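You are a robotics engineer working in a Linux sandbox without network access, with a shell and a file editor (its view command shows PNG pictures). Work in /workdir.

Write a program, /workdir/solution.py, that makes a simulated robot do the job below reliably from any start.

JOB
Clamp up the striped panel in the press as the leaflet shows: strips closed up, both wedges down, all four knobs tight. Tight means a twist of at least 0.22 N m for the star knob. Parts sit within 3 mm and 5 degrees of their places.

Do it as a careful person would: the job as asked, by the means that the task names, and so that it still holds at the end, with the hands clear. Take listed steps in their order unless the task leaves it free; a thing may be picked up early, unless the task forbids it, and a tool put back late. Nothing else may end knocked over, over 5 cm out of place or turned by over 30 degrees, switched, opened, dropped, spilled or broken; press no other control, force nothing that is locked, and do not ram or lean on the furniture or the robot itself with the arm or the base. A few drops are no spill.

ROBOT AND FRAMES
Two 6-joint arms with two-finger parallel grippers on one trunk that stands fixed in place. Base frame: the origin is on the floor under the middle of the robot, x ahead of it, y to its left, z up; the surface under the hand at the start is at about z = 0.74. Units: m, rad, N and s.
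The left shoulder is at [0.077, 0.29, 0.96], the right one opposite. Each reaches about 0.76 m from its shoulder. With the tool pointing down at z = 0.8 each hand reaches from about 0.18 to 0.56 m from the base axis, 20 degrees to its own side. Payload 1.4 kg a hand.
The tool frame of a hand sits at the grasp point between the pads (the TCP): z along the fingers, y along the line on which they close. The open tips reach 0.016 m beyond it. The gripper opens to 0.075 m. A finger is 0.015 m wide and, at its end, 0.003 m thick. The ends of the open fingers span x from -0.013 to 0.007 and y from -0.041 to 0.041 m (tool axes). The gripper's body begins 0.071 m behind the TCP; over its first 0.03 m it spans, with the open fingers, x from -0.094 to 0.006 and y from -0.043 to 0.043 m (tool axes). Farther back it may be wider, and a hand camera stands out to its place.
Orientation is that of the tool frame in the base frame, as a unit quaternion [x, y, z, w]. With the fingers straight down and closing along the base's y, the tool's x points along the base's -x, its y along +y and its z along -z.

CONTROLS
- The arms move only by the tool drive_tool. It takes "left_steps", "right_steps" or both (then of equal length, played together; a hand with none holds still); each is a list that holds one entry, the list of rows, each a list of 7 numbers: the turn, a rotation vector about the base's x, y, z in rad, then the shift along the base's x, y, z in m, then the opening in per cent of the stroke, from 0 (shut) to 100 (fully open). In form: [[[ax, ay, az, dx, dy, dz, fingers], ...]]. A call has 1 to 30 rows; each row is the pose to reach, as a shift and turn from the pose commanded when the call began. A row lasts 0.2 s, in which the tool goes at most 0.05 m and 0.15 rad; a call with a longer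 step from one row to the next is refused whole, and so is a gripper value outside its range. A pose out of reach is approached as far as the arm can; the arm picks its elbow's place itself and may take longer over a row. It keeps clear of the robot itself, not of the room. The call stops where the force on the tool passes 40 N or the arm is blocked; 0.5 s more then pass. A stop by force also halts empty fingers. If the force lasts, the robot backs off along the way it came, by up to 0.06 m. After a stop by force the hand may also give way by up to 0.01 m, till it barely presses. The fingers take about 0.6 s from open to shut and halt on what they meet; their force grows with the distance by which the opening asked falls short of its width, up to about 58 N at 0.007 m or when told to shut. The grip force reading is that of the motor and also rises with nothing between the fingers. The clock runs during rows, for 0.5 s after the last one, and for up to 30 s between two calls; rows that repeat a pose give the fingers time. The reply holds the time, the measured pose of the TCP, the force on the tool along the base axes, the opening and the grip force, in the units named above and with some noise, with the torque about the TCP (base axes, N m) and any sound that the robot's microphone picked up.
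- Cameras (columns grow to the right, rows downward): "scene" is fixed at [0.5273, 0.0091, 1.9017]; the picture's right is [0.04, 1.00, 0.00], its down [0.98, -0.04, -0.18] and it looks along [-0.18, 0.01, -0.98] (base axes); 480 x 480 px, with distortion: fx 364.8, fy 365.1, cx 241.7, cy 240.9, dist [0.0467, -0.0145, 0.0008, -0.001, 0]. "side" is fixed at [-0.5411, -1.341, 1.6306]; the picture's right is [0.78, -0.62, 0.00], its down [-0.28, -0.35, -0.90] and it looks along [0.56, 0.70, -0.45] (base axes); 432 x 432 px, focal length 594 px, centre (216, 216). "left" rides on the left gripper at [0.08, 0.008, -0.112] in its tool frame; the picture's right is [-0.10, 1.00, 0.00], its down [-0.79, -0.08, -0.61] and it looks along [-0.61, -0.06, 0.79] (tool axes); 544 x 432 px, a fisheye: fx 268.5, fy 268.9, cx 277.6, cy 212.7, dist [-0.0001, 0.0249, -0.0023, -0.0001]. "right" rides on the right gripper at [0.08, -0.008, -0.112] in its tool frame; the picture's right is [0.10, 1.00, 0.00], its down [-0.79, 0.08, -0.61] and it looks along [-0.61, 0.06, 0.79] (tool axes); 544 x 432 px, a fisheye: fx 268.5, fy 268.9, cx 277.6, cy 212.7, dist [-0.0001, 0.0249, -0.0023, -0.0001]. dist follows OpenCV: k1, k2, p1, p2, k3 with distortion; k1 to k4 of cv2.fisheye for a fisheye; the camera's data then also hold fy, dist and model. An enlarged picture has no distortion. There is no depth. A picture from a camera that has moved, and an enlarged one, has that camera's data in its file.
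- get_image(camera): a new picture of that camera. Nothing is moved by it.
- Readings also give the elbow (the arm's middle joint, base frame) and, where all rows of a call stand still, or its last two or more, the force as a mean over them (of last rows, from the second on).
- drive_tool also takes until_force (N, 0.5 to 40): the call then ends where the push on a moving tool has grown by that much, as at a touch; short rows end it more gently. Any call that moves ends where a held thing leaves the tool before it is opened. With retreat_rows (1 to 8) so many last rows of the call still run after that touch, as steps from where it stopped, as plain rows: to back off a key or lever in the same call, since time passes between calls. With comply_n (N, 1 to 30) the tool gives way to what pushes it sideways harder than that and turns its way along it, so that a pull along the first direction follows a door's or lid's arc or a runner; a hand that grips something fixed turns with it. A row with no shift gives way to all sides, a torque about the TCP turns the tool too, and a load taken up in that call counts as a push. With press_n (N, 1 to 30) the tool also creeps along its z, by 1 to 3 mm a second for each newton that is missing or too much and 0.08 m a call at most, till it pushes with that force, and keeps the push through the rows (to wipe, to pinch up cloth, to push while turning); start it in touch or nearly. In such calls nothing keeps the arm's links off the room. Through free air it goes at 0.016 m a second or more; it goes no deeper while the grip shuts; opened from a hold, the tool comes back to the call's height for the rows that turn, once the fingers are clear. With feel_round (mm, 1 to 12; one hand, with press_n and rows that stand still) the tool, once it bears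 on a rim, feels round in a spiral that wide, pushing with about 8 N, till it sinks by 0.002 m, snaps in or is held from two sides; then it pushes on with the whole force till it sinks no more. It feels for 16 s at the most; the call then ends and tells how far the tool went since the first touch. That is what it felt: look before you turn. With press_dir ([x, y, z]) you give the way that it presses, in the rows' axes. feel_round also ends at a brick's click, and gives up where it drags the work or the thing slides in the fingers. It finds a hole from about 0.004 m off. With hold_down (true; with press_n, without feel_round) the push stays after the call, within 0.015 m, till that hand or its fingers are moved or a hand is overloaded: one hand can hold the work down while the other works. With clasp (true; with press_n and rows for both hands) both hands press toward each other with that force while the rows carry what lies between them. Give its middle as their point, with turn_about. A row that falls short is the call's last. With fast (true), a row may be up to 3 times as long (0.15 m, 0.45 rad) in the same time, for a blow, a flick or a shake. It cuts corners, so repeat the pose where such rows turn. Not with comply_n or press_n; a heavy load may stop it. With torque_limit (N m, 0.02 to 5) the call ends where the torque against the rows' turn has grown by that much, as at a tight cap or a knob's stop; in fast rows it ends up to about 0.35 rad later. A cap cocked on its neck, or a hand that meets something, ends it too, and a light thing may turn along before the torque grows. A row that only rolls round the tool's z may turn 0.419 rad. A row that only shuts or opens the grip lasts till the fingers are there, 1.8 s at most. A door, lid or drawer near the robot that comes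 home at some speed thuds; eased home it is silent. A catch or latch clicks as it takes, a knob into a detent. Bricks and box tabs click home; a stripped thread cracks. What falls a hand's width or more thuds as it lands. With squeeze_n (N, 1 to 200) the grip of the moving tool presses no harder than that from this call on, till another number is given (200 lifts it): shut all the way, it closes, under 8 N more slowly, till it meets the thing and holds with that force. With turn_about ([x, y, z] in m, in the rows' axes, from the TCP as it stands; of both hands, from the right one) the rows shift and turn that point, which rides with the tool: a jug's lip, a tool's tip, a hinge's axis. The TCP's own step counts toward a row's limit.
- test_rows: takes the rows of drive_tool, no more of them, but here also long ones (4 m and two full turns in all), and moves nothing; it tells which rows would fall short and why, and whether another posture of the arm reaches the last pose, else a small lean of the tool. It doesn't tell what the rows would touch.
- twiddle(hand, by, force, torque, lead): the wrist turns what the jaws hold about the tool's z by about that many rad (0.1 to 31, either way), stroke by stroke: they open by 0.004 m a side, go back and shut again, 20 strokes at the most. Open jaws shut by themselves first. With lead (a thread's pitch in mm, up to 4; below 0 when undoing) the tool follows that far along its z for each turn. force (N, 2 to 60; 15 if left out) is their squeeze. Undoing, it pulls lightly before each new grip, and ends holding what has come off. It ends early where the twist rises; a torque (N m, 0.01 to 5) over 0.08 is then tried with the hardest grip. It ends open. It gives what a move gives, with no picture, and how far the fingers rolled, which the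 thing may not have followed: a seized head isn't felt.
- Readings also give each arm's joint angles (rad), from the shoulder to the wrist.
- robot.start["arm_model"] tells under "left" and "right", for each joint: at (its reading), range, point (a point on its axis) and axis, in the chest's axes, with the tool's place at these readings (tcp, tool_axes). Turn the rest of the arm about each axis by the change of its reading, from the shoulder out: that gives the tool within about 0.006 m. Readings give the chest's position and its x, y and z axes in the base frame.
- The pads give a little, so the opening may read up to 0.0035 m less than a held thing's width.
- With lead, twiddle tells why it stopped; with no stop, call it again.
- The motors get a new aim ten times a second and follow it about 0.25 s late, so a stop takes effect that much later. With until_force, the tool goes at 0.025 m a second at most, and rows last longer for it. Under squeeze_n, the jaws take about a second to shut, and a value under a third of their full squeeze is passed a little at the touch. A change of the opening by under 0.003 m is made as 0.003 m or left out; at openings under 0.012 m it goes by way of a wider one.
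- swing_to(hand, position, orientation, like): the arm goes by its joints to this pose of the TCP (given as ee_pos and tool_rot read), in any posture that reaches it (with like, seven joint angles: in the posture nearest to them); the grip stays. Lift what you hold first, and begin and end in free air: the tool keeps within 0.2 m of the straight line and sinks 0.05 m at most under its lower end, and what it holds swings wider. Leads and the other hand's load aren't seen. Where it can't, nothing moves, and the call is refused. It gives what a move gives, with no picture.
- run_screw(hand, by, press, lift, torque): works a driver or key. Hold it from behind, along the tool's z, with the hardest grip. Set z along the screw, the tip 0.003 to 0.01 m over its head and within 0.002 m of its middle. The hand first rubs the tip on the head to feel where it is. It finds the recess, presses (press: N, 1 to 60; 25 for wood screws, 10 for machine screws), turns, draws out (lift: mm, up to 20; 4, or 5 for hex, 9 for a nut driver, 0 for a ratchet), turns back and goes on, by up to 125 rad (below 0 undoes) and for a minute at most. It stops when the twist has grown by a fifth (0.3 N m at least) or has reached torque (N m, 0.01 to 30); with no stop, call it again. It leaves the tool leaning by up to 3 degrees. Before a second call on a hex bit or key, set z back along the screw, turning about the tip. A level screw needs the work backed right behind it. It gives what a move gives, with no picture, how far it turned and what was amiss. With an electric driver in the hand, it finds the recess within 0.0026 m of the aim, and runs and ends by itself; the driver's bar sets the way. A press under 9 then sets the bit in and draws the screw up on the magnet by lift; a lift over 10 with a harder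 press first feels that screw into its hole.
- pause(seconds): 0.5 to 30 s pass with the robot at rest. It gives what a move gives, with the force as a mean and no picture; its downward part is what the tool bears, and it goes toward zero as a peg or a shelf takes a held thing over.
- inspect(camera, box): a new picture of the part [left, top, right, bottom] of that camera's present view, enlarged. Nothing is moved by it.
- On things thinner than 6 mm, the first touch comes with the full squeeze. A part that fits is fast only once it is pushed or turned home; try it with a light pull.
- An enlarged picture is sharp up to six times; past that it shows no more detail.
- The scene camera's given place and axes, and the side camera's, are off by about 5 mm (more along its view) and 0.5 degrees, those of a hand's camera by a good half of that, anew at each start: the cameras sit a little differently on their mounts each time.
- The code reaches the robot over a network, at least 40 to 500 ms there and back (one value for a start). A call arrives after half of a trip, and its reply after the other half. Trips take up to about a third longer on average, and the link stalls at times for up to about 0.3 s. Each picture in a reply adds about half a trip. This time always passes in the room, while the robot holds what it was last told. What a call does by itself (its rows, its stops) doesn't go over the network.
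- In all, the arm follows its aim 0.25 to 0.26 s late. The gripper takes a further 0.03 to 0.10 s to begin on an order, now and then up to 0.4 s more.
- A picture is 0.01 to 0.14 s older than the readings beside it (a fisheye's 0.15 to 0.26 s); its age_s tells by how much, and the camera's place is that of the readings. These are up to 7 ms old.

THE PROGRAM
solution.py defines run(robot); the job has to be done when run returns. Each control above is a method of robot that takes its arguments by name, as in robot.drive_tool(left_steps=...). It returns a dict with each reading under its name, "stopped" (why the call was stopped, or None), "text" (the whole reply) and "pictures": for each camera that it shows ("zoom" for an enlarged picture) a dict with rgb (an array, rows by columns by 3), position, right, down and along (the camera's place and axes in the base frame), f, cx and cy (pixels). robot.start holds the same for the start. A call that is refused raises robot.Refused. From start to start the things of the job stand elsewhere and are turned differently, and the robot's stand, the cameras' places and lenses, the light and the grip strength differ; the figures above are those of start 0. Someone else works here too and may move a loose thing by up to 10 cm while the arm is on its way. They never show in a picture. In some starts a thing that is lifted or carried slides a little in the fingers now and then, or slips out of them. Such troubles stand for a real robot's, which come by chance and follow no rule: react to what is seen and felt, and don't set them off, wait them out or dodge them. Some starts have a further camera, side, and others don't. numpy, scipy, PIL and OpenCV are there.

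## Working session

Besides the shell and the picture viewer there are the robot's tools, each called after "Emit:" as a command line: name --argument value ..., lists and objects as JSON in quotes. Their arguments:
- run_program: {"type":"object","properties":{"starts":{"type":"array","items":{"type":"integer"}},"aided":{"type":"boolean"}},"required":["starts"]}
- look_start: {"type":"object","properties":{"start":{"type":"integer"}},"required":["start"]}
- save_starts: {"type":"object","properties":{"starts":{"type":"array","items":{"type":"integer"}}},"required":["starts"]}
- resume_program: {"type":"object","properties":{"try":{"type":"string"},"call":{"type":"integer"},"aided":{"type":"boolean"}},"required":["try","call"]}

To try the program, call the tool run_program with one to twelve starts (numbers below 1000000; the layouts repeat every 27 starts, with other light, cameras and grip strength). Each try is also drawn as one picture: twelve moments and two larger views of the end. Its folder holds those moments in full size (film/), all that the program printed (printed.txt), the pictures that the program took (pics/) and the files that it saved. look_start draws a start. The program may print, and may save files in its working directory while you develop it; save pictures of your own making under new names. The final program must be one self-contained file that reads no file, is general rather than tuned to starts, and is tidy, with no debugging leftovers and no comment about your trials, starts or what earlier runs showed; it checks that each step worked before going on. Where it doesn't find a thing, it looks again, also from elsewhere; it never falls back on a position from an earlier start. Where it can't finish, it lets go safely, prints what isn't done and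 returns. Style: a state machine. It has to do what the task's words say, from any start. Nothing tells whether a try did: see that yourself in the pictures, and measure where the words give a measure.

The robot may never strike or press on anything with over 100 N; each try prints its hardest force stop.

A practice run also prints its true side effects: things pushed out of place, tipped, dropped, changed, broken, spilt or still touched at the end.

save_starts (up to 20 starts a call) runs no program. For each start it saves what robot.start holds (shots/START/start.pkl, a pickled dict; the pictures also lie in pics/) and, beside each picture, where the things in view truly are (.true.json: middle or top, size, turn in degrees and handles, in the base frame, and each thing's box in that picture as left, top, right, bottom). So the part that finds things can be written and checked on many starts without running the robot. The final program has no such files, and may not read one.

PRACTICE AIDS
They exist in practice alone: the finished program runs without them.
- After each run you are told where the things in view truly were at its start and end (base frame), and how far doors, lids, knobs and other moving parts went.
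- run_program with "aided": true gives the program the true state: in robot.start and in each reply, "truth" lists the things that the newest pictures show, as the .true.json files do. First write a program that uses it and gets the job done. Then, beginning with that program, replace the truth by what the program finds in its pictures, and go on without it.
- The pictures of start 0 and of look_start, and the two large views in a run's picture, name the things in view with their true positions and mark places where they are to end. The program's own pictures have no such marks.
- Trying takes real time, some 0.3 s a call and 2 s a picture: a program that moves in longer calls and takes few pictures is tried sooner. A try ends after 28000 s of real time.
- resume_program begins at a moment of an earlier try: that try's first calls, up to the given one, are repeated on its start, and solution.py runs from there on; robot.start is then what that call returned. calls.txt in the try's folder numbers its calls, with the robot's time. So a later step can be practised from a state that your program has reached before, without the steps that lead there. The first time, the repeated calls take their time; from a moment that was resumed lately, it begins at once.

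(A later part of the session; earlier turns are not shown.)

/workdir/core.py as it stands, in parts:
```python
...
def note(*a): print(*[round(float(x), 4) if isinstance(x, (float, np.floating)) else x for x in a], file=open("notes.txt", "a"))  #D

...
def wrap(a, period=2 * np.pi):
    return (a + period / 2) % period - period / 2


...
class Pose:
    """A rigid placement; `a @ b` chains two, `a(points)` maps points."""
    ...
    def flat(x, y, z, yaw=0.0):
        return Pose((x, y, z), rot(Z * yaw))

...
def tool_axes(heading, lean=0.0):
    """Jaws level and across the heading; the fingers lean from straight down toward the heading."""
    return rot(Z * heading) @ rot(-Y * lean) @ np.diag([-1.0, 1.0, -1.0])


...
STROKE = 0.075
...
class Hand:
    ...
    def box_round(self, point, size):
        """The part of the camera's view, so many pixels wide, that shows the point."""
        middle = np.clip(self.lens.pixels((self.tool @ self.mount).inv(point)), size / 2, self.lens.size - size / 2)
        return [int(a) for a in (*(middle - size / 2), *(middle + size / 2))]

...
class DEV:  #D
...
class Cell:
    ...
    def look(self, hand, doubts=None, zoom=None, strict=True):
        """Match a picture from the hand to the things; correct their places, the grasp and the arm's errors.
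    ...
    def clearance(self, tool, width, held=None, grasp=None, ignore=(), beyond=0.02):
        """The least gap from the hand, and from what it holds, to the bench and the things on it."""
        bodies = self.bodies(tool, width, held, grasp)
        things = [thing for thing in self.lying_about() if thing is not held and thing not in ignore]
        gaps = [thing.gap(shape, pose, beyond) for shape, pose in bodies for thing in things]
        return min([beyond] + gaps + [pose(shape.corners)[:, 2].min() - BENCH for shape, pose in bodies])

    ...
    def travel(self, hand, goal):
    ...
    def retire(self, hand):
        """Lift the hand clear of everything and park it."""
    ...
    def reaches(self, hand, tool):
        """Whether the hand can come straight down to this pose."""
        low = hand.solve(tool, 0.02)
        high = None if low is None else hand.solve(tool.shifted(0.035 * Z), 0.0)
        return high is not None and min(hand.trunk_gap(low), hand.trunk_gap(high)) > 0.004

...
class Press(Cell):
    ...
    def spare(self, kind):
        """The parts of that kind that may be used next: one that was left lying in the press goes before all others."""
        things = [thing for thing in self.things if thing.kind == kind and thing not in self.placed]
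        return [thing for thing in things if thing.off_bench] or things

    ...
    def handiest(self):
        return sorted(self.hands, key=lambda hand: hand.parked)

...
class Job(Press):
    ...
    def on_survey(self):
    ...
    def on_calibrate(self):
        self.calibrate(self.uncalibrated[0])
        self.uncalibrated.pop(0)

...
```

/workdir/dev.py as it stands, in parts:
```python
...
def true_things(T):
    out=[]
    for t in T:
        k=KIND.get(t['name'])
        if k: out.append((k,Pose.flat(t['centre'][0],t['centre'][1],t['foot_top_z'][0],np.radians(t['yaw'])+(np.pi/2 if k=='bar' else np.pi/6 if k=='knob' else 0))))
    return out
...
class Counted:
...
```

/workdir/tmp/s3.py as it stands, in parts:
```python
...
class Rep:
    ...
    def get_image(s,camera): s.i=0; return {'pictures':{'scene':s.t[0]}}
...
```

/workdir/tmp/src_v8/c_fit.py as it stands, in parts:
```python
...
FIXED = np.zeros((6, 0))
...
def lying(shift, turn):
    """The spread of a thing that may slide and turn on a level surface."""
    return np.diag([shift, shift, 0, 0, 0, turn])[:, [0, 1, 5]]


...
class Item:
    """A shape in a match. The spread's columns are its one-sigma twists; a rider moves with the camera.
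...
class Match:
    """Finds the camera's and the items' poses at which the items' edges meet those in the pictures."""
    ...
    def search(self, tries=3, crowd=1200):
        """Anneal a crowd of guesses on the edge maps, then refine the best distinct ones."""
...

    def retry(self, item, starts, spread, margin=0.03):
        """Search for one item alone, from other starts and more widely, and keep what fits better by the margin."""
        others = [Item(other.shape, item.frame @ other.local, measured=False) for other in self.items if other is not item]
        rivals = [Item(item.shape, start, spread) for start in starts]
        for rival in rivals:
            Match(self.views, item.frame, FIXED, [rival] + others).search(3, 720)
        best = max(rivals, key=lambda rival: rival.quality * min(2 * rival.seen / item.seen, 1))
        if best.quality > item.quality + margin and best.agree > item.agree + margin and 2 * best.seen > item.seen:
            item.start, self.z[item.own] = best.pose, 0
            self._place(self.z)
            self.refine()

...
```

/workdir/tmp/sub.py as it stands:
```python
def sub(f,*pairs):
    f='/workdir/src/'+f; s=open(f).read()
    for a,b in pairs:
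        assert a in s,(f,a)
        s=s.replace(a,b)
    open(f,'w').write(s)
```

```bash
cd /workdir; cp -r src tmp/src_v9; grep -n "groove_known" src/*.py | cut -c1-170; cat tmp/main_exp.py | head -20; cd tmp; python - <<'E'
from sub import sub
sub('c_fit.py',
('''    def retry(self, item, starts, spread, margin=0.03):
        """Search for one item alone, from other starts and more widely, and keep what fits better by the margin."""
        others = [Item(other.shape, item.frame @ other.local, measured=False) for other in self.items if other is not item]
        rivals = [Item(item.shape, start, spread) for start in starts]
        for rival in rivals:
            Match(self.views, item.frame, FIXED, [rival] + others).search(3, 720)
        best = max(rivals, key=lambda rival: rival.quality * min(2 * rival.seen / item.seen, 1))
''','''    def rivals(self, item, starts, spread):
        """Search for one item alone, from each of the starts."""
        others = [Item(other.shape, item.frame @ other.local, measured=False) for other in self.items if other is not item]
        return [Match(self.views, item.frame, FIXED, [Item(item.shape, start, spread)] + others).search(3, 720).items[0] for start in starts]

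    def retry(self, item, starts, spread, margin=0.03):
        """Keep the rival of the item that fits better than it by the margin."""
        best = max(self.rivals(item, starts, spread), key=lambda rival: rival.quality * min(2 * rival.seen / item.seen, 1))
'''))
E
cd ..; ./freeze.sh
cat > solution.py <<'E'
import sys; sys.path.insert(0,'/workdir/frozen'); import core; sys.path.insert(0,'/workdir')
from dev import *
def run(robot):
    job=Job(Counted(robot)); job.on_survey(); job.on_calibrate(); job.on_calibrate()
    for h in job.hands: job.retire(h)
    T=[p for k,p in true_things(job.robot.get_image(camera='scene')['truth']) if k=='wedge']
    for wedge in job.spare('wedge'):
        t=min(T,key=lambda p:np.linalg.norm(p.p-wedge.pose.p)); yaw=t.yaw+np.pi/2
        note('W',wedge.pose.p,'survey off',round(np.degrees(wrap(wedge.pose.yaw-yaw))))
        n=0; y0=wedge.pose.yaw
        for aside,k in product((0,0.35,-0.35),range(4)):
            heading=y0+np.pi/4+k*np.pi/2+aside
            st=((h,Pose(wedge.middle,tool_axes(heading,lean))@Pose((-0.024,0,-0.07)),lean) for lean in (0.45,0.6,0.3,0.72,0.84) for h in job.handiest())
            h,tool,lean=next(((h,tool,l) for h,tool,l in st if job.reaches(h,tool) and job.clearance(tool,STROKE)>0.012),(None,None,None))
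            if h is None: continue
            h.opening=STROKE
            try:
                job.travel(h,tool); wedge.examined=True
                m,items=job.look(h,{wedge:lying(0.003,0.1)},h.box_round(wedge.middle,150))
            except Trouble as e: note('W  trouble',e); continue
            it=items[wedge]; out=[]
            for views in (m.views,m.views[:1]):
                m.views=views
                R=m.rivals(it,[it.pose@Pose.flat(0,0,0,k*np.pi/2) for k in range(4)],lying(0.003,0.1))
                R.sort(key=lambda r:round(wrap(r.pose.yaw-yaw)/(np.pi/2))%4)
                out.append([(round(r.agree,2),round(r.firm,2),round(r.seen)) for r in R])
            note('W  view',h.name,lean,aside,DEV.n,json.dumps(out))
            n+=1
            if n==3: break
    for h in job.hands: job.retire(h)
E
```

```text
src/e_survey.py:39:        self.sighted = self.examined = self.groove_known = self.settled = False
src/f_cell.py:470:            thing.pose, thing.groove_known = Pose.flat(*(thing.middle + 0.008 * spot.R[:, 1])[:2], BENCH, thing.pose.yaw), False
src/f_cell.py:513:                    strip.groove_known = True
src/f_cell.py:568:                if thing.kind == "wide ash" and not thing.groove_known and not thing.toppled:
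import sys; sys.path.insert(0,'/workdir/frozen'); import core; sys.path.insert(0,'/workdir')
from dev import *
def inject(drops):
    """drops: kind -> list of heights over the bench at which the thing is let fall"""
    old=Hand._drive
    def _drive(self,aims,**o):
        t=self.held
        if t and drops.get(t.kind) and len(aims)>2 and not t.off_bench:
            z=[(self.tool_at(a)@self.grasp)(t.shape.corners)[:,2].min()-BENCH for a in aims]; k=next((k for k,h in enumerate(z) if h>drops[t.kind][0]),None)
            if k is not None:
                drops[t.kind].pop(0); old(self,aims[:k+1],**o); self.opening=self.width+.02; old(self,(aims+aims[-1:]*3)[k+1:k+4]); note('TRUTH dropped',t.kind,z[k]); self.set_opening(0)
                raise Trouble('injected')
        old(self,aims,**o)
    Hand._drive=_drive
def hide(k):
    """the k-th part is hidden from the scene camera once it is needed"""
    left=Job.steps_left; state={'on':True}; search=Job.search
    def steps_left(self):
        if state['on'] and len(self.placed)==k and self.closed>=min(k,7) and (k<9 or self.driven): self.things=[t for t in self.things if t.kind!=ORDER[k] or t in self.placed]
        return left(self)
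```

Emit:
run_program --starts '[426,427,431,430,429,424,425,435]' --aided true

```text
start 426: the program ran to its end; ended at 134 s after 71 calls; force stops 0; side effects: none; picture: runs/064_start426/film.png
truly, at the start (base frame, m): wide ash strip middle [0.41, 0.36, 0.749], turned 4.0 degrees; narrow walnut strip middle [0.395, 0.502, 0.749], turned -179.0 degrees; narrow ash strip middle [0.394, -0.166, 0.749], turned 1.0 degrees; wide walnut strip middle [0.44, -0.483, 0.749], turned -9.0 degrees; narrow ash strip middle [0.384, 0.297, 0.749], turned -2.0 degrees; narrow walnut strip middle [0.36, 0.229, 0.749], turned -6.0 degrees; wide ash strip middle [0.44, 0.443, 0.749], turned -178.0 degrees; press wedge middle [0.661, -0.312, 0.763], turned -98.0 degrees; oak clamping bar middle [0.39, -0.283, 0.75], turned -90.0 degrees; press wedge middle [0.609, -0.104, 0.763], turned 67.0 degrees; oak clamping bar middle [0.428, -0.329, 0.75], turned 90.0 degrees; star knob middle [0.251, -0.374, 0.751], turned -174.0 degrees; star knob middle [0.236, 0.037, 0.751], turned 164.0 degrees; star knob middle [0.531, -0.226, 0.751], turned 149.0 degrees; star knob middle [0.249, -0.499, 0.751], turned -109.0 degrees; model divider middle [0.295, -0.573, 0.8], turned -90.0 degrees
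truly, at the end (base frame, m): wide ash strip middle [0.41, 0.36, 0.749], turned 4.0 degrees; narrow walnut strip middle [0.395, 0.502, 0.749], turned -179.0 degrees; narrow ash strip middle [0.394, -0.166, 0.749], turned 1.0 degrees; wide walnut strip middle [0.44, -0.483, 0.749], turned -9.0 degrees; narrow ash strip middle [0.384, 0.297, 0.749], turned -2.0 degrees; narrow walnut strip middle [0.36, 0.229, 0.749], turned -6.0 degrees; wide ash strip middle [0.44, 0.443, 0.749], turned -178.0 degrees; press wedge middle [0.685, -0.378, 0.763], turned -96.0 degrees; oak clamping bar middle [0.39, -0.283, 0.75], turned -90.0 degrees; press wedge middle [0.609, -0.104, 0.763], turned 67.0 degrees; oak clamping bar middle [0.428, -0.329, 0.75], turned 90.0 degrees; star knob middle [0.251, -0.374, 0.751], turned -174.0 degrees; star knob middle [0.236, 0.037, 0.751], turned 164.0 degrees; star knob middle [0.531, -0.226, 0.751], turned 149.0 degrees; star knob middle [0.249, -0.499, 0.751], turned -109.0 degrees; model divider middle [0.295, -0.573, 0.8], turned -90.0 degrees

start 427: the program ran to its end; ended at 160 s after 77 calls; force stops 0; side effects: none; picture: runs/064_start427/film.png
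truly, at the start (base frame, m): wide ash strip middle [0.396, 0.347, 0.749], turned 0.0 degrees; narrow walnut strip middle [0.444, 0.43, 0.749], turned -173.0 degrees; narrow ash strip middle [0.43, -0.162, 0.749], turned 7.0 degrees; wide walnut strip middle [0.436, -0.229, 0.749], turned -2.0 degrees; narrow ash strip middle [0.454, 0.292, 0.749], turned 1.0 degrees; narrow walnut strip middle [0.458, 0.222, 0.749], turned -5.0 degrees; wide ash strip middle [0.418, 0.482, 0.749], turned -174.0 degrees; press wedge middle [0.631, -0.181, 0.763], turned -93.0 degrees; oak clamping bar middle [0.415, -0.288, 0.75], turned -92.0 degrees; press wedge middle [0.645, -0.098, 0.763], turned 169.0 degrees; oak clamping bar middle [0.456, -0.37, 0.75], turned -97.0 degrees; star knob middle [0.276, -0.451, 0.751], turned 158.0 degrees; star knob middle [0.536, -0.44, 0.751], turned 94.0 degrees; star knob middle [0.668, -0.32, 0.751], turned -139.0 degrees; star knob middle [0.409, -0.508, 0.751], turned 91.0 degrees
truly, at the end (base frame, m): wide ash strip middle [0.396, 0.347, 0.749], turned 0.0 degrees; narrow walnut strip middle [0.444, 0.43, 0.749], turned -173.0 degrees; narrow ash strip middle [0.43, -0.162, 0.749], turned 7.0 degrees; wide walnut strip middle [0.436, -0.229, 0.749], turned -2.0 degrees; narrow ash strip middle [0.454, 0.292, 0.749], turned 1.0 degrees; narrow walnut strip middle [0.458, 0.222, 0.749], turned -5.0 degrees; wide ash strip middle [0.418, 0.482, 0.749], turned -174.0 degrees; press wedge middle [0.631, -0.181, 0.763], turned -93.0 degrees; oak clamping bar middle [0.415, -0.288, 0.75], turned -92.0 degrees; press wedge middle [0.645, -0.098, 0.763], turned 169.0 degrees; oak clamping bar middle [0.456, -0.37, 0.75], turned -97.0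 degrees; star knob middle [0.276, -0.451, 0.751], turned 158.0 degrees; star knob middle [0.536, -0.44, 0.751], turned 94.0 degrees; star knob middle [0.668, -0.32, 0.751], turned -139.0 degrees; star knob middle [0.409, -0.508, 0.751], turned 91.0 degrees; model divider middle [0.345, -0.573, 0.8], turned -90.0 degrees

start 431: the program ran to its end; ended at 119 s after 66 calls; force stops 0; side effects: none; picture: runs/064_start431/film.png
truly, at the start (base frame, m): wide ash strip middle [0.503, 0.347, 0.749], turned -1.0 degrees; narrow walnut strip middle [0.421, 0.406, 0.749], turned -176.0 degrees; narrow ash strip middle [0.47, -0.154, 0.749], turned 0.0 degrees; wide walnut strip middle [0.47, -0.226, 0.749], turned -3.0 degrees; narrow ash strip middle [0.497, 0.24, 0.749], turned 7.0 degrees; narrow walnut strip middle [0.329, 0.227, 0.749], turned -91.0 degrees; wide ash strip middle [0.498, 0.493, 0.749], turned 180.0 degrees; press wedge middle [0.66, -0.317, 0.763], turned 121.0 degrees; oak clamping bar middle [0.478, -0.291, 0.75], turned -94.0 degrees; press wedge middle [0.695, -0.075, 0.763], turned 95.0 degrees; oak clamping bar middle [0.485, -0.344, 0.75], turned -90.0 degrees; star knob middle [0.576, -0.403, 0.751], turned 105.0 degrees; star knob middle [0.64, -0.458, 0.751], turned -60.0 degrees; star knob middle [0.654, -0.253, 0.751], turned -25.0 degrees; star knob middle [0.358, -0.419, 0.751], turned 116.0 degrees; model divider middle [0.395, -0.573, 0.8], turned -90.0 degrees
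truly, at the end (base frame, m): wide ash strip middle [0.503, 0.347, 0.749], turned -1.0 degrees; narrow walnut strip middle [0.421, 0.406, 0.749], turned -176.0 degrees; narrow ash strip middle [0.47, -0.154, 0.749], turned 0.0 degrees; wide walnut strip middle [0.47, -0.226, 0.749], turned -3.0 degrees; narrow ash strip middle [0.497, 0.24, 0.749], turned 7.0 degrees; narrow walnut strip middle [0.329, 0.227, 0.749], turned -91.0 degrees; wide ash strip middle [0.498, 0.493, 0.749], turned 180.0 degrees; press wedge middle [0.66, -0.317, 0.763], turned 121.0 degrees; oak clamping bar middle [0.478, -0.291, 0.75], turned -94.0 degrees; press wedge middle [0.695, -0.075, 0.763], turned 95.0 degrees; oak clamping bar middle [0.485, -0.344, 0.75], turned -90.0 degrees; star knob middle [0.576, -0.403, 0.751], turned 105.0 degrees; star knob middle [0.64, -0.458, 0.751], turned -60.0 degrees; star knob middle [0.654, -0.253, 0.751], turned -25.0 degrees; star knob middle [0.358, -0.419, 0.751], turned 116.0 degrees; model divider middle [0.395, -0.573, 0.8], turned -90.0 degrees

start 430: the program ran to its end; ended at 117 s after 64 calls; force stops 0; side effects: none; picture: runs/064_start430/film.png
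truly, at the start (base frame, m): wide ash strip middle [0.481, 0.286, 0.749], turned -1.0 degrees; narrow walnut strip middle [0.629, 0.336, 0.749], turned 1.0 degrees; narrow ash strip middle [0.503, -0.202, 0.749], turned -3.0 degrees; wide walnut strip middle [0.531, -0.27, 0.749], turned 4.0 degrees; narrow ash strip middle [0.473, 0.229, 0.749], turned 3.0 degrees; narrow walnut strip middle [0.473, 0.164, 0.749], turned 2.0 degrees; wide ash strip middle [0.418, 0.43, 0.749], turned 176.0 degrees; press wedge middle [0.59, -0.459, 0.763], turned -13.0 degrees; oak clamping bar middle [0.463, -0.333, 0.75], turned -89.0 degrees; press wedge middle [0.754, -0.339, 0.763], turned -149.0 degrees; oak clamping bar middle [0.619, -0.54, 0.75], turned 100.0 degrees; star knob middle [0.323, -0.267, 0.751], turned 57.0 degrees; star knob middle [0.348, -0.436, 0.751], turned 35.0 degrees; star knob middle [0.457, -0.453, 0.751], turned 140.0 degrees; star knob middle [0.662, -0.44, 0.751], turned 99.0 degrees; model divider middle [0.395, -0.623, 0.8], turned -90.0 degrees
truly, at the end (base frame, m): wide ash strip middle [0.481, 0.286, 0.749], turned -1.0 degrees; narrow walnut strip middle [0.629, 0.336, 0.749], turned 1.0 degrees; narrow ash strip middle [0.503, -0.202, 0.749], turned -3.0 degrees; wide walnut strip middle [0.531, -0.27, 0.749], turned 4.0 degrees; narrow ash strip middle [0.473, 0.229, 0.749], turned 3.0 degrees; narrow walnut strip middle [0.473, 0.164, 0.749], turned 2.0 degrees; wide ash strip middle [0.418, 0.43, 0.749], turned 176.0 degrees; press wedge middle [0.59, -0.459, 0.763], turned -13.0 degrees; oak clamping bar middle [0.463, -0.333, 0.75], turned -89.0 degrees; press wedge middle [0.754, -0.339, 0.763], turned -149.0 degrees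; oak clamping bar middle [0.619, -0.54, 0.75], turned 100.0 degrees; star knob middle [0.323, -0.267, 0.751], turned 57.0 degrees; star knob middle [0.348, -0.436, 0.751], turned 35.0 degrees; star knob middle [0.457, -0.453, 0.751], turned 140.0 degrees; star knob middle [0.662, -0.44, 0.751], turned 99.0 degrees; model divider middle [0.395, -0.623, 0.8], turned -90.0 degrees

start 429: the program ran to its end; ended at 125 s after 69 calls; force stops 0; side effects: none; picture: runs/064_start429/film.png
truly, at the start (base frame, m): wide ash strip middle [0.475, 0.296, 0.749], turned 0.0 degrees; narrow walnut strip middle [0.634, 0.43, 0.749], turned -125.0 degrees; narrow ash strip middle [0.489, -0.21, 0.749], turned 0.0 degrees; wide walnut strip middle [0.475, -0.271, 0.749], turned -1.0 degrees; narrow ash strip middle [0.482, 0.235, 0.749], turned 0.0 degrees; narrow walnut strip middle [0.324, -0.068, 0.749], turned 84.0 degrees; wide ash strip middle [0.475, 0.419, 0.749], turned -180.0 degrees; press wedge middle [0.549, -0.443, 0.763], turned 34.0 degrees; oak clamping bar middle [0.485, -0.336, 0.75], turned -90.0 degrees; press wedge middle [0.663, -0.432, 0.763], turned -96.0 degrees; oak clamping bar middle [0.485, -0.394, 0.75], turned -90.0 degrees; star knob middle [0.478, -0.552, 0.751], turned 81.0 degrees; star knob middle [0.367, -0.524, 0.751], turned -117.0 degrees; star knob middle [0.318, -0.253, 0.751], turned -17.0 degrees; star knob middle [0.681, -0.272, 0.751], turned -89.0 degrees; model divider middle [0.395, -0.623, 0.8], turned -90.0 degrees
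truly, at the end (base frame, m): wide ash strip middle [0.475, 0.296, 0.749], turned 0.0 degrees; narrow walnut strip middle [0.634, 0.43, 0.749], turned -125.0 degrees; narrow ash strip middle [0.489, -0.21, 0.749], turned 0.0 degrees; wide walnut strip middle [0.475, -0.271, 0.749], turned -1.0 degrees; narrow ash strip middle [0.482, 0.235, 0.749], turned 0.0 degrees; narrow walnut strip middle [0.324, -0.068, 0.749], turned 84.0 degrees; wide ash strip middle [0.475, 0.419, 0.749], turned -180.0 degrees; press wedge middle [0.549, -0.443, 0.763], turned 34.0 degrees; oak clamping bar middle [0.485, -0.336, 0.75], turned -90.0 degrees; press wedge middle [0.663, -0.432, 0.763], turned -96.0 degrees; oak clamping bar middle [0.485, -0.394, 0.75], turned -90.0 degrees; star knob middle [0.478, -0.552, 0.751], turned 81.0 degrees; star knob middle [0.367, -0.524, 0.751], turned -117.0 degrees; star knob middle [0.318, -0.253, 0.751], turned -17.0 degrees; star knob middle [0.681, -0.272, 0.751], turned -89.0 degrees; model divider middle [0.395, -0.623, 0.8], turned -90.0 degrees

start 424: the program ran to its end; ended at 105 s after 61 calls; force stops 0; side effects: none; picture: runs/064_start424/film.png
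truly, at the start (base frame, m): wide ash strip middle [0.448, 0.239, 0.749], turned 3.0 degrees; narrow walnut strip middle [0.633, 0.31, 0.749], turned 2.0 degrees; narrow ash strip middle [0.471, -0.25, 0.749], turned 3.0 degrees; wide walnut strip middle [0.494, -0.316, 0.749], turned -1.0 degrees; narrow ash strip middle [0.482, 0.185, 0.749], turned 0.0 degrees; narrow walnut strip middle [0.516, 0.12, 0.749], turned -2.0 degrees; wide ash strip middle [0.42, 0.389, 0.749], turned -174.0 degrees; press wedge middle [0.587, -0.564, 0.763], turned 39.0 degrees; oak clamping bar middle [0.455, -0.388, 0.75], turned -84.0 degrees; press wedge middle [0.63, -0.26, 0.763], turned 14.0 degrees; oak clamping bar middle [0.501, -0.452, 0.75], turned -88.0 degrees; star knob middle [0.428, -0.572, 0.751], turned 99.0 degrees; star knob middle [0.352, -0.583, 0.751], turned 164.0 degrees; star knob middle [0.502, -0.549, 0.751], turned 69.0 degrees; star knob middle [0.757, -0.318, 0.751], turned 64.0 degrees; model divider middle [0.395, -0.673, 0.8], turned -90.0 degrees
truly, at the end (base frame, m): wide ash strip middle [0.448, 0.239, 0.749], turned 3.0 degrees; narrow walnut strip middle [0.633, 0.31, 0.749], turned 2.0 degrees; narrow ash strip middle [0.471, -0.25, 0.749], turned 3.0 degrees; wide walnut strip middle [0.494, -0.316, 0.749], turned -1.0 degrees; narrow ash strip middle [0.482, 0.185, 0.749], turned 0.0 degrees; narrow walnut strip middle [0.516, 0.12, 0.749], turned -2.0 degrees; wide ash strip middle [0.42, 0.389, 0.749], turned -174.0 degrees; press wedge middle [0.587, -0.564, 0.763], turned 39.0 degrees; oak clamping bar middle [0.455, -0.388, 0.75], turned -84.0 degrees; press wedge middle [0.63, -0.26, 0.763], turned 14.0 degrees; oak clamping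 bar middle [0.501, -0.452, 0.75], turned -88.0 degrees; star knob middle [0.428, -0.572, 0.751], turned 99.0 degrees; star knob middle [0.352, -0.583, 0.751], turned 164.0 degrees; star knob middle [0.502, -0.549, 0.751], turned 69.0 degrees; star knob middle [0.757, -0.318, 0.751], turned 64.0 degrees; model divider middle [0.395, -0.673, 0.8], turned -90.0 degrees

start 425: the program ran to its end; ended at 204 s after 86 calls; force stops 0; side effects: none; picture: runs/064_start425/film.png
truly, at the start (base frame, m): wide ash strip middle [0.454, 0.29, 0.749], turned -3.0 degrees; narrow walnut strip middle [0.403, 0.368, 0.749], turned -9.0 degrees; narrow ash strip middle [0.476, -0.201, 0.749], turned -1.0 degrees; wide walnut strip middle [0.458, -0.277, 0.749], turned -4.0 degrees; narrow ash strip middle [0.505, 0.229, 0.749], turned 1.0 degrees; narrow walnut strip middle [0.437, 0.165, 0.749], turned -4.0 degrees; wide ash strip middle [0.425, 0.421, 0.749], turned 179.0 degrees; press wedge middle [0.341, -0.151, 0.763], turned -168.0 degrees; oak clamping bar middle [0.53, -0.341, 0.75], turned -88.0 degrees; press wedge middle [0.691, -0.181, 0.763], turned -49.0 degrees; oak clamping bar middle [0.493, -0.401, 0.75], turned -92.0 degrees; star knob middle [0.636, -0.498, 0.751], turned -113.0 degrees; star knob middle [0.304, -0.338, 0.751], turned 177.0 degrees; star knob middle [0.385, -0.529, 0.751], turned -146.0 degrees; star knob middle [0.569, -0.509, 0.751], turned 47.0 degrees; model divider middle [0.395, -0.623, 0.8], turned -90.0 degrees
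truly, at the end (base frame, m): wide ash strip middle [0.454, 0.29, 0.749], turned -3.0 degrees; narrow walnut strip middle [0.403, 0.368, 0.749], turned -9.0 degrees; narrow ash strip middle [0.476, -0.201, 0.749], turned -1.0 degrees; wide walnut strip middle [0.458, -0.277, 0.749], turned -4.0 degrees; narrow ash strip middle [0.505, 0.229, 0.749], turned 1.0 degrees; narrow walnut strip middle [0.437, 0.165, 0.749], turned -4.0 degrees; wide ash strip middle [0.425, 0.421, 0.749], turned 179.0 degrees; press wedge middle [0.341, -0.151, 0.763], turned -168.0 degrees; oak clamping bar middle [0.53, -0.341, 0.75], turned -88.0 degrees; press wedge middle [0.691, -0.181, 0.763], turned -49.0 degrees; oak clamping bar middle [0.493, -0.401, 0.75], turned -92.0 degrees; star knob middle [0.636, -0.498, 0.751], turned -113.0 degrees; star knob middle [0.304, -0.338, 0.751], turned 177.0 degrees; star knob middle [0.385, -0.529, 0.751], turned -146.0 degrees; star knob middle [0.569, -0.509, 0.751], turned 47.0 degrees; model divider middle [0.395, -0.623, 0.8], turned -90.0 degrees

start 435: the program ran to its end; ended at 133 s after 67 calls; force stops 0; side effects: none; picture: runs/064_start435/film.png
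truly, at the start (base frame, m): wide ash strip middle [0.475, 0.296, 0.749], turned 0.0 degrees; narrow walnut strip middle [0.465, 0.482, 0.749], turned 175.0 degrees; narrow ash strip middle [0.489, -0.21, 0.749], turned 0.0 degrees; wide walnut strip middle [0.475, -0.271, 0.749], turned -1.0 degrees; narrow ash strip middle [0.482, 0.235, 0.749], turned 0.0 degrees; narrow walnut strip middle [0.45, 0.16, 0.749], turned -1.0 degrees; wide ash strip middle [0.475, 0.419, 0.749], turned -180.0 degrees; press wedge middle [0.706, -0.332, 0.763], turned 164.0 degrees; oak clamping bar middle [0.485, -0.336, 0.75], turned -90.0 degrees; press wedge middle [0.635, -0.465, 0.763], turned -31.0 degrees; oak clamping bar middle [0.485, -0.394, 0.75], turned -90.0 degrees; star knob middle [0.314, -0.353, 0.751], turned 82.0 degrees; star knob middle [0.422, -0.491, 0.751], turned -149.0 degrees; star knob middle [0.334, -0.455, 0.751], turned -92.0 degrees; star knob middle [0.692, -0.403, 0.751], turned -127.0 degrees; model divider middle [0.395, -0.623, 0.8], turned -90.0 degrees
truly, at the end (base frame, m): wide ash strip middle [0.475, 0.296, 0.749], turned 0.0 degrees; narrow walnut strip middle [0.465, 0.482, 0.749], turned 175.0 degrees; narrow ash strip middle [0.489, -0.21, 0.749], turned 0.0 degrees; wide walnut strip middle [0.475, -0.271, 0.749], turned -1.0 degrees; narrow ash strip middle [0.482, 0.235, 0.749], turned 0.0 degrees; narrow walnut strip middle [0.45, 0.16, 0.749], turned -1.0 degrees; wide ash strip middle [0.475, 0.419, 0.749], turned -180.0 degrees; press wedge middle [0.706, -0.332, 0.763], turned 164.0 degrees; oak clamping bar middle [0.485, -0.336, 0.75], turned -90.0 degrees; press wedge middle [0.635, -0.465, 0.763], turned -31.0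 degrees; oak clamping bar middle [0.485, -0.394, 0.75], turned -90.0 degrees; star knob middle [0.314, -0.353, 0.751], turned 82.0 degrees; star knob middle [0.422, -0.491, 0.751], turned -149.0 degrees; star knob middle [0.334, -0.455, 0.751], turned -92.0 degrees; star knob middle [0.692, -0.403, 0.751], turned -127.0 degrees; model divider middle [0.395, -0.623, 0.8], turned -90.0 degrees
```

```bash
cd /workdir; wc -l src/*.py; grep "^W" runs/064_start*/notes.txt | cut -c1-420
```

```text
   338 src/a_base.py
    68 src/b_kin.py
   194 src/c_fit.py
   258 src/d_hand.py
     8 src/e_dev.py
   300 src/e_survey.py
   588 src/f_cell.py
   383 src/h_job.py
   166 src/k_run.py
  2303 total
runs/064_start424/notes.txt:W [ 0.6  -0.57  0.74] survey off 0
runs/064_start424/notes.txt:W  view right 0.6 0 5 [[[0.61, 0.42, 147], [0.31, 0.13, 147], [0.26, 0.16, 147], [0.19, 0.07, 147]], [[0.87, 0.73, 147], [0.49, 0.36, 147], [0.55, 0.38, 147], [0.41, 0.2, 147]]]
runs/064_start424/notes.txt:W  view right 0.6 0.35 6 [[[0.67, 0.57, 147], [0.42, 0.18, 147], [0.31, 0.27, 147], [0.37, 0.22, 147]], [[0.89, 0.76, 147], [0.41, 0.14, 147], [0.65, 0.56, 147], [0.63, 0.44, 147]]]
runs/064_start424/notes.txt:W  view right 0.6 0.35 7 [[[0.65, 0.52, 147], [0.32, 0.12, 147], [0.27, 0.13, 147], [0.39, 0.13, 147]], [[0.92, 0.79, 147], [0.54, 0.45, 147], [0.5, 0.27, 147], [0.48, 0.35, 147]]]
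runs/064_start424/notes.txt:W [ 0.64 -0.27  0.74] survey off 0
runs/064_start424/notes.txt:W  view right 0.45 0 8 [[[0.69, 0.51, 147], [0.27, 0.11, 147], [0.33, 0.2, 147], [0.33, 0.09, 147]], [[0.79, 0.64, 147], [0.45, 0.39, 147], [0.41, 0.33, 147], [0.41, 0.18, 147]]]
runs/064_start424/notes.txt:W  view right 0.6 0 9 [[[0.69, 0.59, 147], [0.37, 0.11, 147], [0.37, 0.14, 147], [0.21, 0.11, 147]], [[0.86, 0.7, 147], [0.51, 0.1, 147], [0.47, 0.3, 147], [0.26, 0.17, 147]]]
runs/064_start424/notes.txt:W  view right 0.45 0.35 10 [[[0.74, 0.69, 147], [0.37, 0.2, 147], [0.39, 0.2, 147], [0.35, 0.14, 147]], [[0.85, 0.67, 147], [0.52, 0.42, 147], [0.51, 0.3, 147], [0.55, 0.42, 147]]]
runs/064_start425/notes.txt:W [ 0.33 -0.16  0.74] survey off 0
runs/064_start425/notes.txt:W  view left 0.45 0 7 [[[0.8, 0.67, 147], [0.23, 0.12, 147], [0.38, 0.15, 147], [0.35, 0.08, 147]], [[0.95, 0.86, 147], [0.32, 0.25, 147], [0.47, 0.4, 147], [0.52, 0.19, 147]]]
runs/064_start425/notes.txt:W  view right 0.45 0 8 [[[0.76, 0.62, 147], [0.38, 0.12, 147], [0.32, 0.21, 147], [0.29, 0.15, 147]], [[0.94, 0.9, 147], [0.4, 0.18, 147], [0.5, 0.34, 147], [0.53, 0.44, 147]]]
runs/064_start425/notes.txt:W  view left 0.45 0 9 [[[0.76, 0.58, 147], [0.33, 0.1, 147], [0.39, 0.19, 147], [0.22, 0.16, 147]], [[0.91, 0.77, 147], [0.4, 0.31, 147], [0.43, 0.23, 147], [0.34, 0.22, 147]]]
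runs/064_start425/notes.txt:W [ 0.68 -0.19  0.74] survey off 1
runs/064_start425/notes.txt:W  view right 0.6 0 10 [[[0.71, 0.6, 147], [0.4, 0.12, 147], [0.31, 0.18, 147], [0.24, 0.17, 147]], [[0.97, 0.89, 147], [0.6, 0.45, 147], [0.59, 0.46, 147], [0.33, 0.26, 147]]]
runs/064_start425/notes.txt:W  view right 0.6 0.35 11 [[[0.77, 0.57, 147], [0.41, 0.26, 147], [0.41, 0.29, 147], [0.27, 0.18, 147]], [[0.96, 0.92, 147], [0.52, 0.43, 147], [0.62, 0.51, 147], [0.35, 0.28, 147]]]
runs/064_start425/notes.txt:W  view right 0.72 -0.35 12 [[[0.67, 0.39, 129], [0.33, 0.09, 129], [0.31, 0.15, 130], [0.26, 0.14, 134]], [[0.84, 0.65, 128], [0.44, 0.3, 129], [0.56, 0.31, 130], [0.35, 0.16, 131]]]
runs/064_start426/notes.txt:W [ 0.66 -0.31  0.74] survey off 1
runs/064_start426/notes.txt:W  view right 0.6 0 7 [[[0.0, 0.0, 147], [0.0, 0.0, 147], [0.0, 0.0, 147], [0.0, 0.0, 147]], [[0.05, 0.01, 147], [0.07, 0.01, 147], [0.05, 0.01, 147], [0.07, 0.0, 147]]]
runs/064_start426/notes.txt:W  view right 0.72 0 8 [[[0.12, 0.01, 147], [0.12, 0.02, 147], [0.12, 0.02, 147], [0.13, 0.02, 147]], [[0.16, 0.03, 147], [0.16, 0.04, 147], [0.16, 0.04, 147], [0.16, 0.03, 147]]]
runs/064_start426/notes.txt:W  view right 0.84 0.35 9 [[[0.22, 0.04, 147], [0.21, 0.06, 147], [0.22, 0.06, 147], [0.24, 0.04, 147]], [[0.25, 0.05, 146], [0.28, 0.12, 147], [0.25, 0.1, 147], [0.26, 0.08, 147]]]
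runs/064_start426/notes.txt:W [ 0.61 -0.1   0.74] survey off 0
runs/064_start426/notes.txt:W  view right 0.45 0 10 [[[0.48, 0.17, 147], [0.37, 0.24, 147], [0.24, 0.13, 147], [0.44, 0.13, 147]], [[0.81, 0.58, 147], [0.44, 0.38, 147], [0.45, 0.32, 147], [0.43, 0.23, 147]]]
runs/064_start426/notes.txt:W  view right 0.84 0.35 11 [[[0.75, 0.6, 51], [0.61, 0.14, 79], [0.54, 0.28, 56], [0.51, 0.05, 74]], [[0.84, 0.75, 51], [0.64, 0.16, 79], [0.71, 0.61, 56], [0.64, 0.32, 75]]]
runs/064_start426/notes.txt:W  view right 0.45 0.35 12 [[[0.63, 0.27, 147], [0.34, 0.23, 147], [0.28, 0.13, 147], [0.35, 0.13, 147]], [[0.85, 0.68, 147], [0.56, 0.47, 147], [0.45, 0.26, 147], [0.5, 0.28, 147]]]
runs/064_start427/notes.txt:W [ 0.65 -0.1   0.74] survey off 180
runs/064_start427/notes.txt:W  view right 0.6 0 7 [[[0.61, 0.42, 147], [0.3, 0.05, 147], [0.34, 0.19, 147], [0.28, 0.17, 147]], [[0.86, 0.39, 147], [0.5, 0.15, 147], [0.44, 0.25, 147], [0.41, 0.08, 147]]]
runs/064_start427/notes.txt:W  view left 0.84 0.35 8 [[[0.7, 0.68, 93], [0.34, 0.1, 97], [0.37, 0.15, 93], [0.39, 0.1, 94]], [[0.91, 0.83, 92], [0.39, 0.31, 93], [0.64, 0.36, 92], [0.46, 0.41, 89]]]
runs/064_start427/notes.txt:W  view right 0.72 0.35 9 [[[0.71, 0.49, 147], [0.39, 0.15, 147], [0.34, 0.17, 147], [0.32, 0.29, 147]], [[0.89, 0.62, 147], [0.45, 0.18, 147], [0.54, 0.47, 147], [0.5, 0.32, 147]]]
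runs/064_start427/notes.txt:W [ 0.64 -0.19  0.74] survey off 0
runs/064_start427/notes.txt:W  view right 0.6 0 10 [[[0.62, 0.52, 147], [0.29, 0.17, 147], [0.29, 0.18, 147], [0.43, 0.1, 147]], [[0.87, 0.76, 147], [0.37, 0.12, 147], [0.52, 0.33, 147], [0.56, 0.4, 147]]]
runs/064_start427/notes.txt:W  view right 0.84 0 11 [[[0.7, 0.56, 147], [0.41, 0.15, 147], [0.33, 0.13, 147], [0.23, 0.1, 147]], [[0.9, 0.85, 147], [0.62, 0.26, 147], [0.46, 0.34, 147], [0.37, 0.21, 147]]]
runs/064_start427/notes.txt:W  view right 0.6 0.35 12 [[[0.72, 0.56, 147], [0.31, 0.23, 147], [0.33, 0.2, 147], [0.37, 0.17, 147]], [[0.88, 0.61, 147], [0.37, 0.27, 147], [0.52, 0.3, 147], [0.51, 0.36, 147]]]
runs/064_start429/notes.txt:W [ 0.66 -0.44  0.74] survey off 1
runs/064_start429/notes.txt:W  view right 0.84 0 7 [[[0.68, 0.42, 147], [0.22, 0.03, 147], [0.29, 0.07, 147], [0.36, 0.04, 147]], [[0.94, 0.79, 147], [0.33, 0.12, 147], [0.51, 0.24, 147], [0.52, 0.32, 147]]]
runs/064_start429/notes.txt:W  view right 0.72 0 8 [[[0.73, 0.51, 147], [0.39, 0.07, 147], [0.23, 0.07, 147], [0.22, 0.09, 147]], [[0.84, 0.62, 147], [0.68, 0.24, 147], [0.5, 0.25, 147], [0.37, 0.1, 147]]]
runs/064_start429/notes.txt:W  view right 0.6 0.35 9 [[[0.67, 0.51, 147], [0.35, 0.17, 147], [0.32, 0.26, 147], [0.22, 0.1, 147]], [[0.86, 0.71, 147], [0.5, 0.16, 147], [0.65, 0.54, 147], [0.34, 0.2, 147]]]
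runs/064_start429/notes.txt:W [ 0.55 -0.45  0.74] survey off 0
runs/064_start429/notes.txt:W  view right 0.45 0 10 [[[0.75, 0.57, 147], [0.33, 0.09, 147], [0.36, 0.2, 147], [0.27, 0.12, 147]], [[0.86, 0.73, 147], [0.39, 0.11, 147], [0.56, 0.39, 147], [0.5, 0.35, 147]]]
runs/064_start429/notes.txt:W  view right 0.45 0 11 [[[0.84, 0.71, 147], [0.35, 0.18, 147], [0.4, 0.23, 147], [0.24, 0.04, 147]], [[0.83, 0.57, 147], [0.5, 0.37, 147], [0.56, 0.37, 147], [0.41, 0.19, 147]]]
runs/064_start429/notes.txt:W  view right 0.45 0.35 12 [[[0.6, 0.38, 147], [0.29, 0.15, 147], [0.27, 0.26, 147], [0.33, 0.19, 147]], [[0.84, 0.6, 147], [0.41, 0.18, 147], [0.62, 0.55, 147], [0.54, 0.34, 147]]]
runs/064_start430/notes.txt:W [ 0.59 -0.45  0.74] survey off 1
runs/064_start430/notes.txt:W  view right 0.45 0 7 [[[0.73, 0.45, 147], [0.41, 0.17, 147], [0.3, 0.1, 147], [0.3, 0.03, 147]], [[0.9, 0.81, 147], [0.48, 0.35, 147], [0.41, 0.21, 147], [0.4, 0.13, 147]]]
runs/064_start430/notes.txt:W  view right 0.45 0 8 [[[0.7, 0.41, 147], [0.33, 0.07, 147], [0.34, 0.14, 147], [0.21, 0.13, 147]], [[0.95, 0.9, 147], [0.48, 0.27, 147], [0.53, 0.39, 147], [0.32, 0.28, 147]]]
runs/064_start430/notes.txt:W  view right 0.45 0.35 9 [[[0.8, 0.68, 147], [0.4, 0.25, 147], [0.38, 0.21, 147], [0.39, 0.14, 147]], [[0.84, 0.66, 147], [0.5, 0.41, 147], [0.44, 0.24, 147], [0.49, 0.31, 147]]]
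runs/064_start430/notes.txt:W [ 0.76 -0.33  0.74] survey off 0
runs/064_start430/notes.txt:W  view right 0.84 0 10 [[[0.69, 0.48, 147], [0.22, 0.04, 147], [0.28, 0.07, 147], [0.32, 0.11, 147]], [[0.86, 0.79, 147], [0.35, 0.06, 147], [0.41, 0.23, 147], [0.55, 0.22, 147]]]
runs/064_start430/notes.txt:W  view right 0.84 0.35 11 [[[0.68, 0.39, 147], [0.2, 0.07, 147], [0.24, 0.12, 147], [0.27, 0.1, 147]], [[0.91, 0.84, 147], [0.27, 0.16, 146], [0.42, 0.18, 147], [0.44, 0.15, 146]]]
runs/064_start431/notes.txt:W [ 0.7  -0.08  0.74] survey off 1
runs/064_start431/notes.txt:W  view right 0.84 0 7 [[[0.54, 0.51, 147], [0.42, 0.21, 147], [0.26, 0.13, 147], [0.38, 0.06, 147]], [[0.93, 0.89, 147], [0.55, 0.36, 147], [0.49, 0.33, 147], [0.62, 0.12, 147]]]
runs/064_start431/notes.txt:W  view right 0.84 -0.35 8 [[[0.68, 0.64, 121], [0.48, 0.19, 126], [0.4, 0.23, 124], [0.37, 0.11, 108]], [[0.86, 0.75, 122], [0.69, 0.54, 126], [0.74, 0.62, 123], [0.55, 0.2, 111]]]
runs/064_start431/notes.txt:W [ 0.66 -0.32  0.74] survey off 1
runs/064_start431/notes.txt:W  view right 0.6 0 9 [[[0.7, 0.55, 147], [0.35, 0.07, 147], [0.24, 0.14, 147], [0.34, 0.18, 147]], [[0.91, 0.8, 147], [0.46, 0.12, 147], [0.47, 0.31, 147], [0.5, 0.34, 147]]]
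runs/064_start431/notes.txt:W  view right 0.6 0.35 10 [[[0.78, 0.55, 147], [0.39, 0.16, 147], [0.35, 0.23, 147], [0.36, 0.2, 147]], [[0.91, 0.84, 147], [0.4, 0.18, 147], [0.55, 0.42, 147], [0.51, 0.49, 147]]]
runs/064_start431/notes.txt:W  view right 0.6 -0.35 11 [[[0.72, 0.58, 147], [0.45, 0.12, 147], [0.29, 0.17, 147], [0.31, 0.16, 147]], [[0.9, 0.73, 147], [0.56, 0.14, 147], [0.5, 0.28, 147], [0.54, 0.42, 147]]]
runs/064_start435/notes.txt:W [ 0.71 -0.32  0.74] survey off 0
runs/064_start435/notes.txt:W  view right 0.84 0 7 [[[0.71, 0.58, 147], [0.39, 0.06, 147], [0.3, 0.09, 147], [0.37, 0.17, 147]], [[0.87, 0.82, 147], [0.52, 0.07, 147], [0.5, 0.33, 147], [0.56, 0.39, 147]]]
runs/064_start435/notes.txt:W  view right 0.84 0.35 8 [[[0.69, 0.65, 147], [0.22, 0.13, 147], [0.24, 0.03, 147], [0.33, 0.06, 147]], [[0.9, 0.83, 147], [0.34, 0.25, 147], [0.46, 0.24, 147], [0.39, 0.13, 145]]]
runs/064_start435/notes.txt:W  view right 0.72 -0.35 9 [[[0.69, 0.64, 147], [0.33, 0.08, 147], [0.25, 0.08, 147], [0.3, 0.17, 147]], [[0.95, 0.88, 147], [0.43, 0.14, 147], [0.46, 0.24, 147], [0.47, 0.21, 147]]]
runs/064_start435/notes.txt:W [ 0.64 -0.46  0.74] survey off 0
runs/064_start435/notes.txt:W  view right 0.6 0 10 [[[0.75, 0.5, 147], [0.32, 0.11, 147], [0.33, 0.13, 147], [0.21, 0.07, 147]], [[0.89, 0.79, 147], [0.52, 0.19, 147], [0.5, 0.31, 147], [0.31, 0.2, 147]]]
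runs/064_start435/notes.txt:W  view right 0.72 0.35 11 [[[0.65, 0.5, 147], [0.31, 0.12, 147], [0.23, 0.11, 147], [0.31, 0.08, 147]], [[0.95, 0.92, 147], [0.48, 0.23, 147], [0.46, 0.25, 147], [0.43, 0.28, 147]]]
runs/064_start435/notes.txt:W  view right 0.72 0.35 12 [[[0.65, 0.37, 147], [0.34, 0.09, 147], [0.36, 0.21, 147], [0.21, 0.07, 147]], [[0.89, 0.78, 147], [0.46, 0.18, 147], [0.65, 0.56, 147], [0.33, 0.21, 147]]]
```

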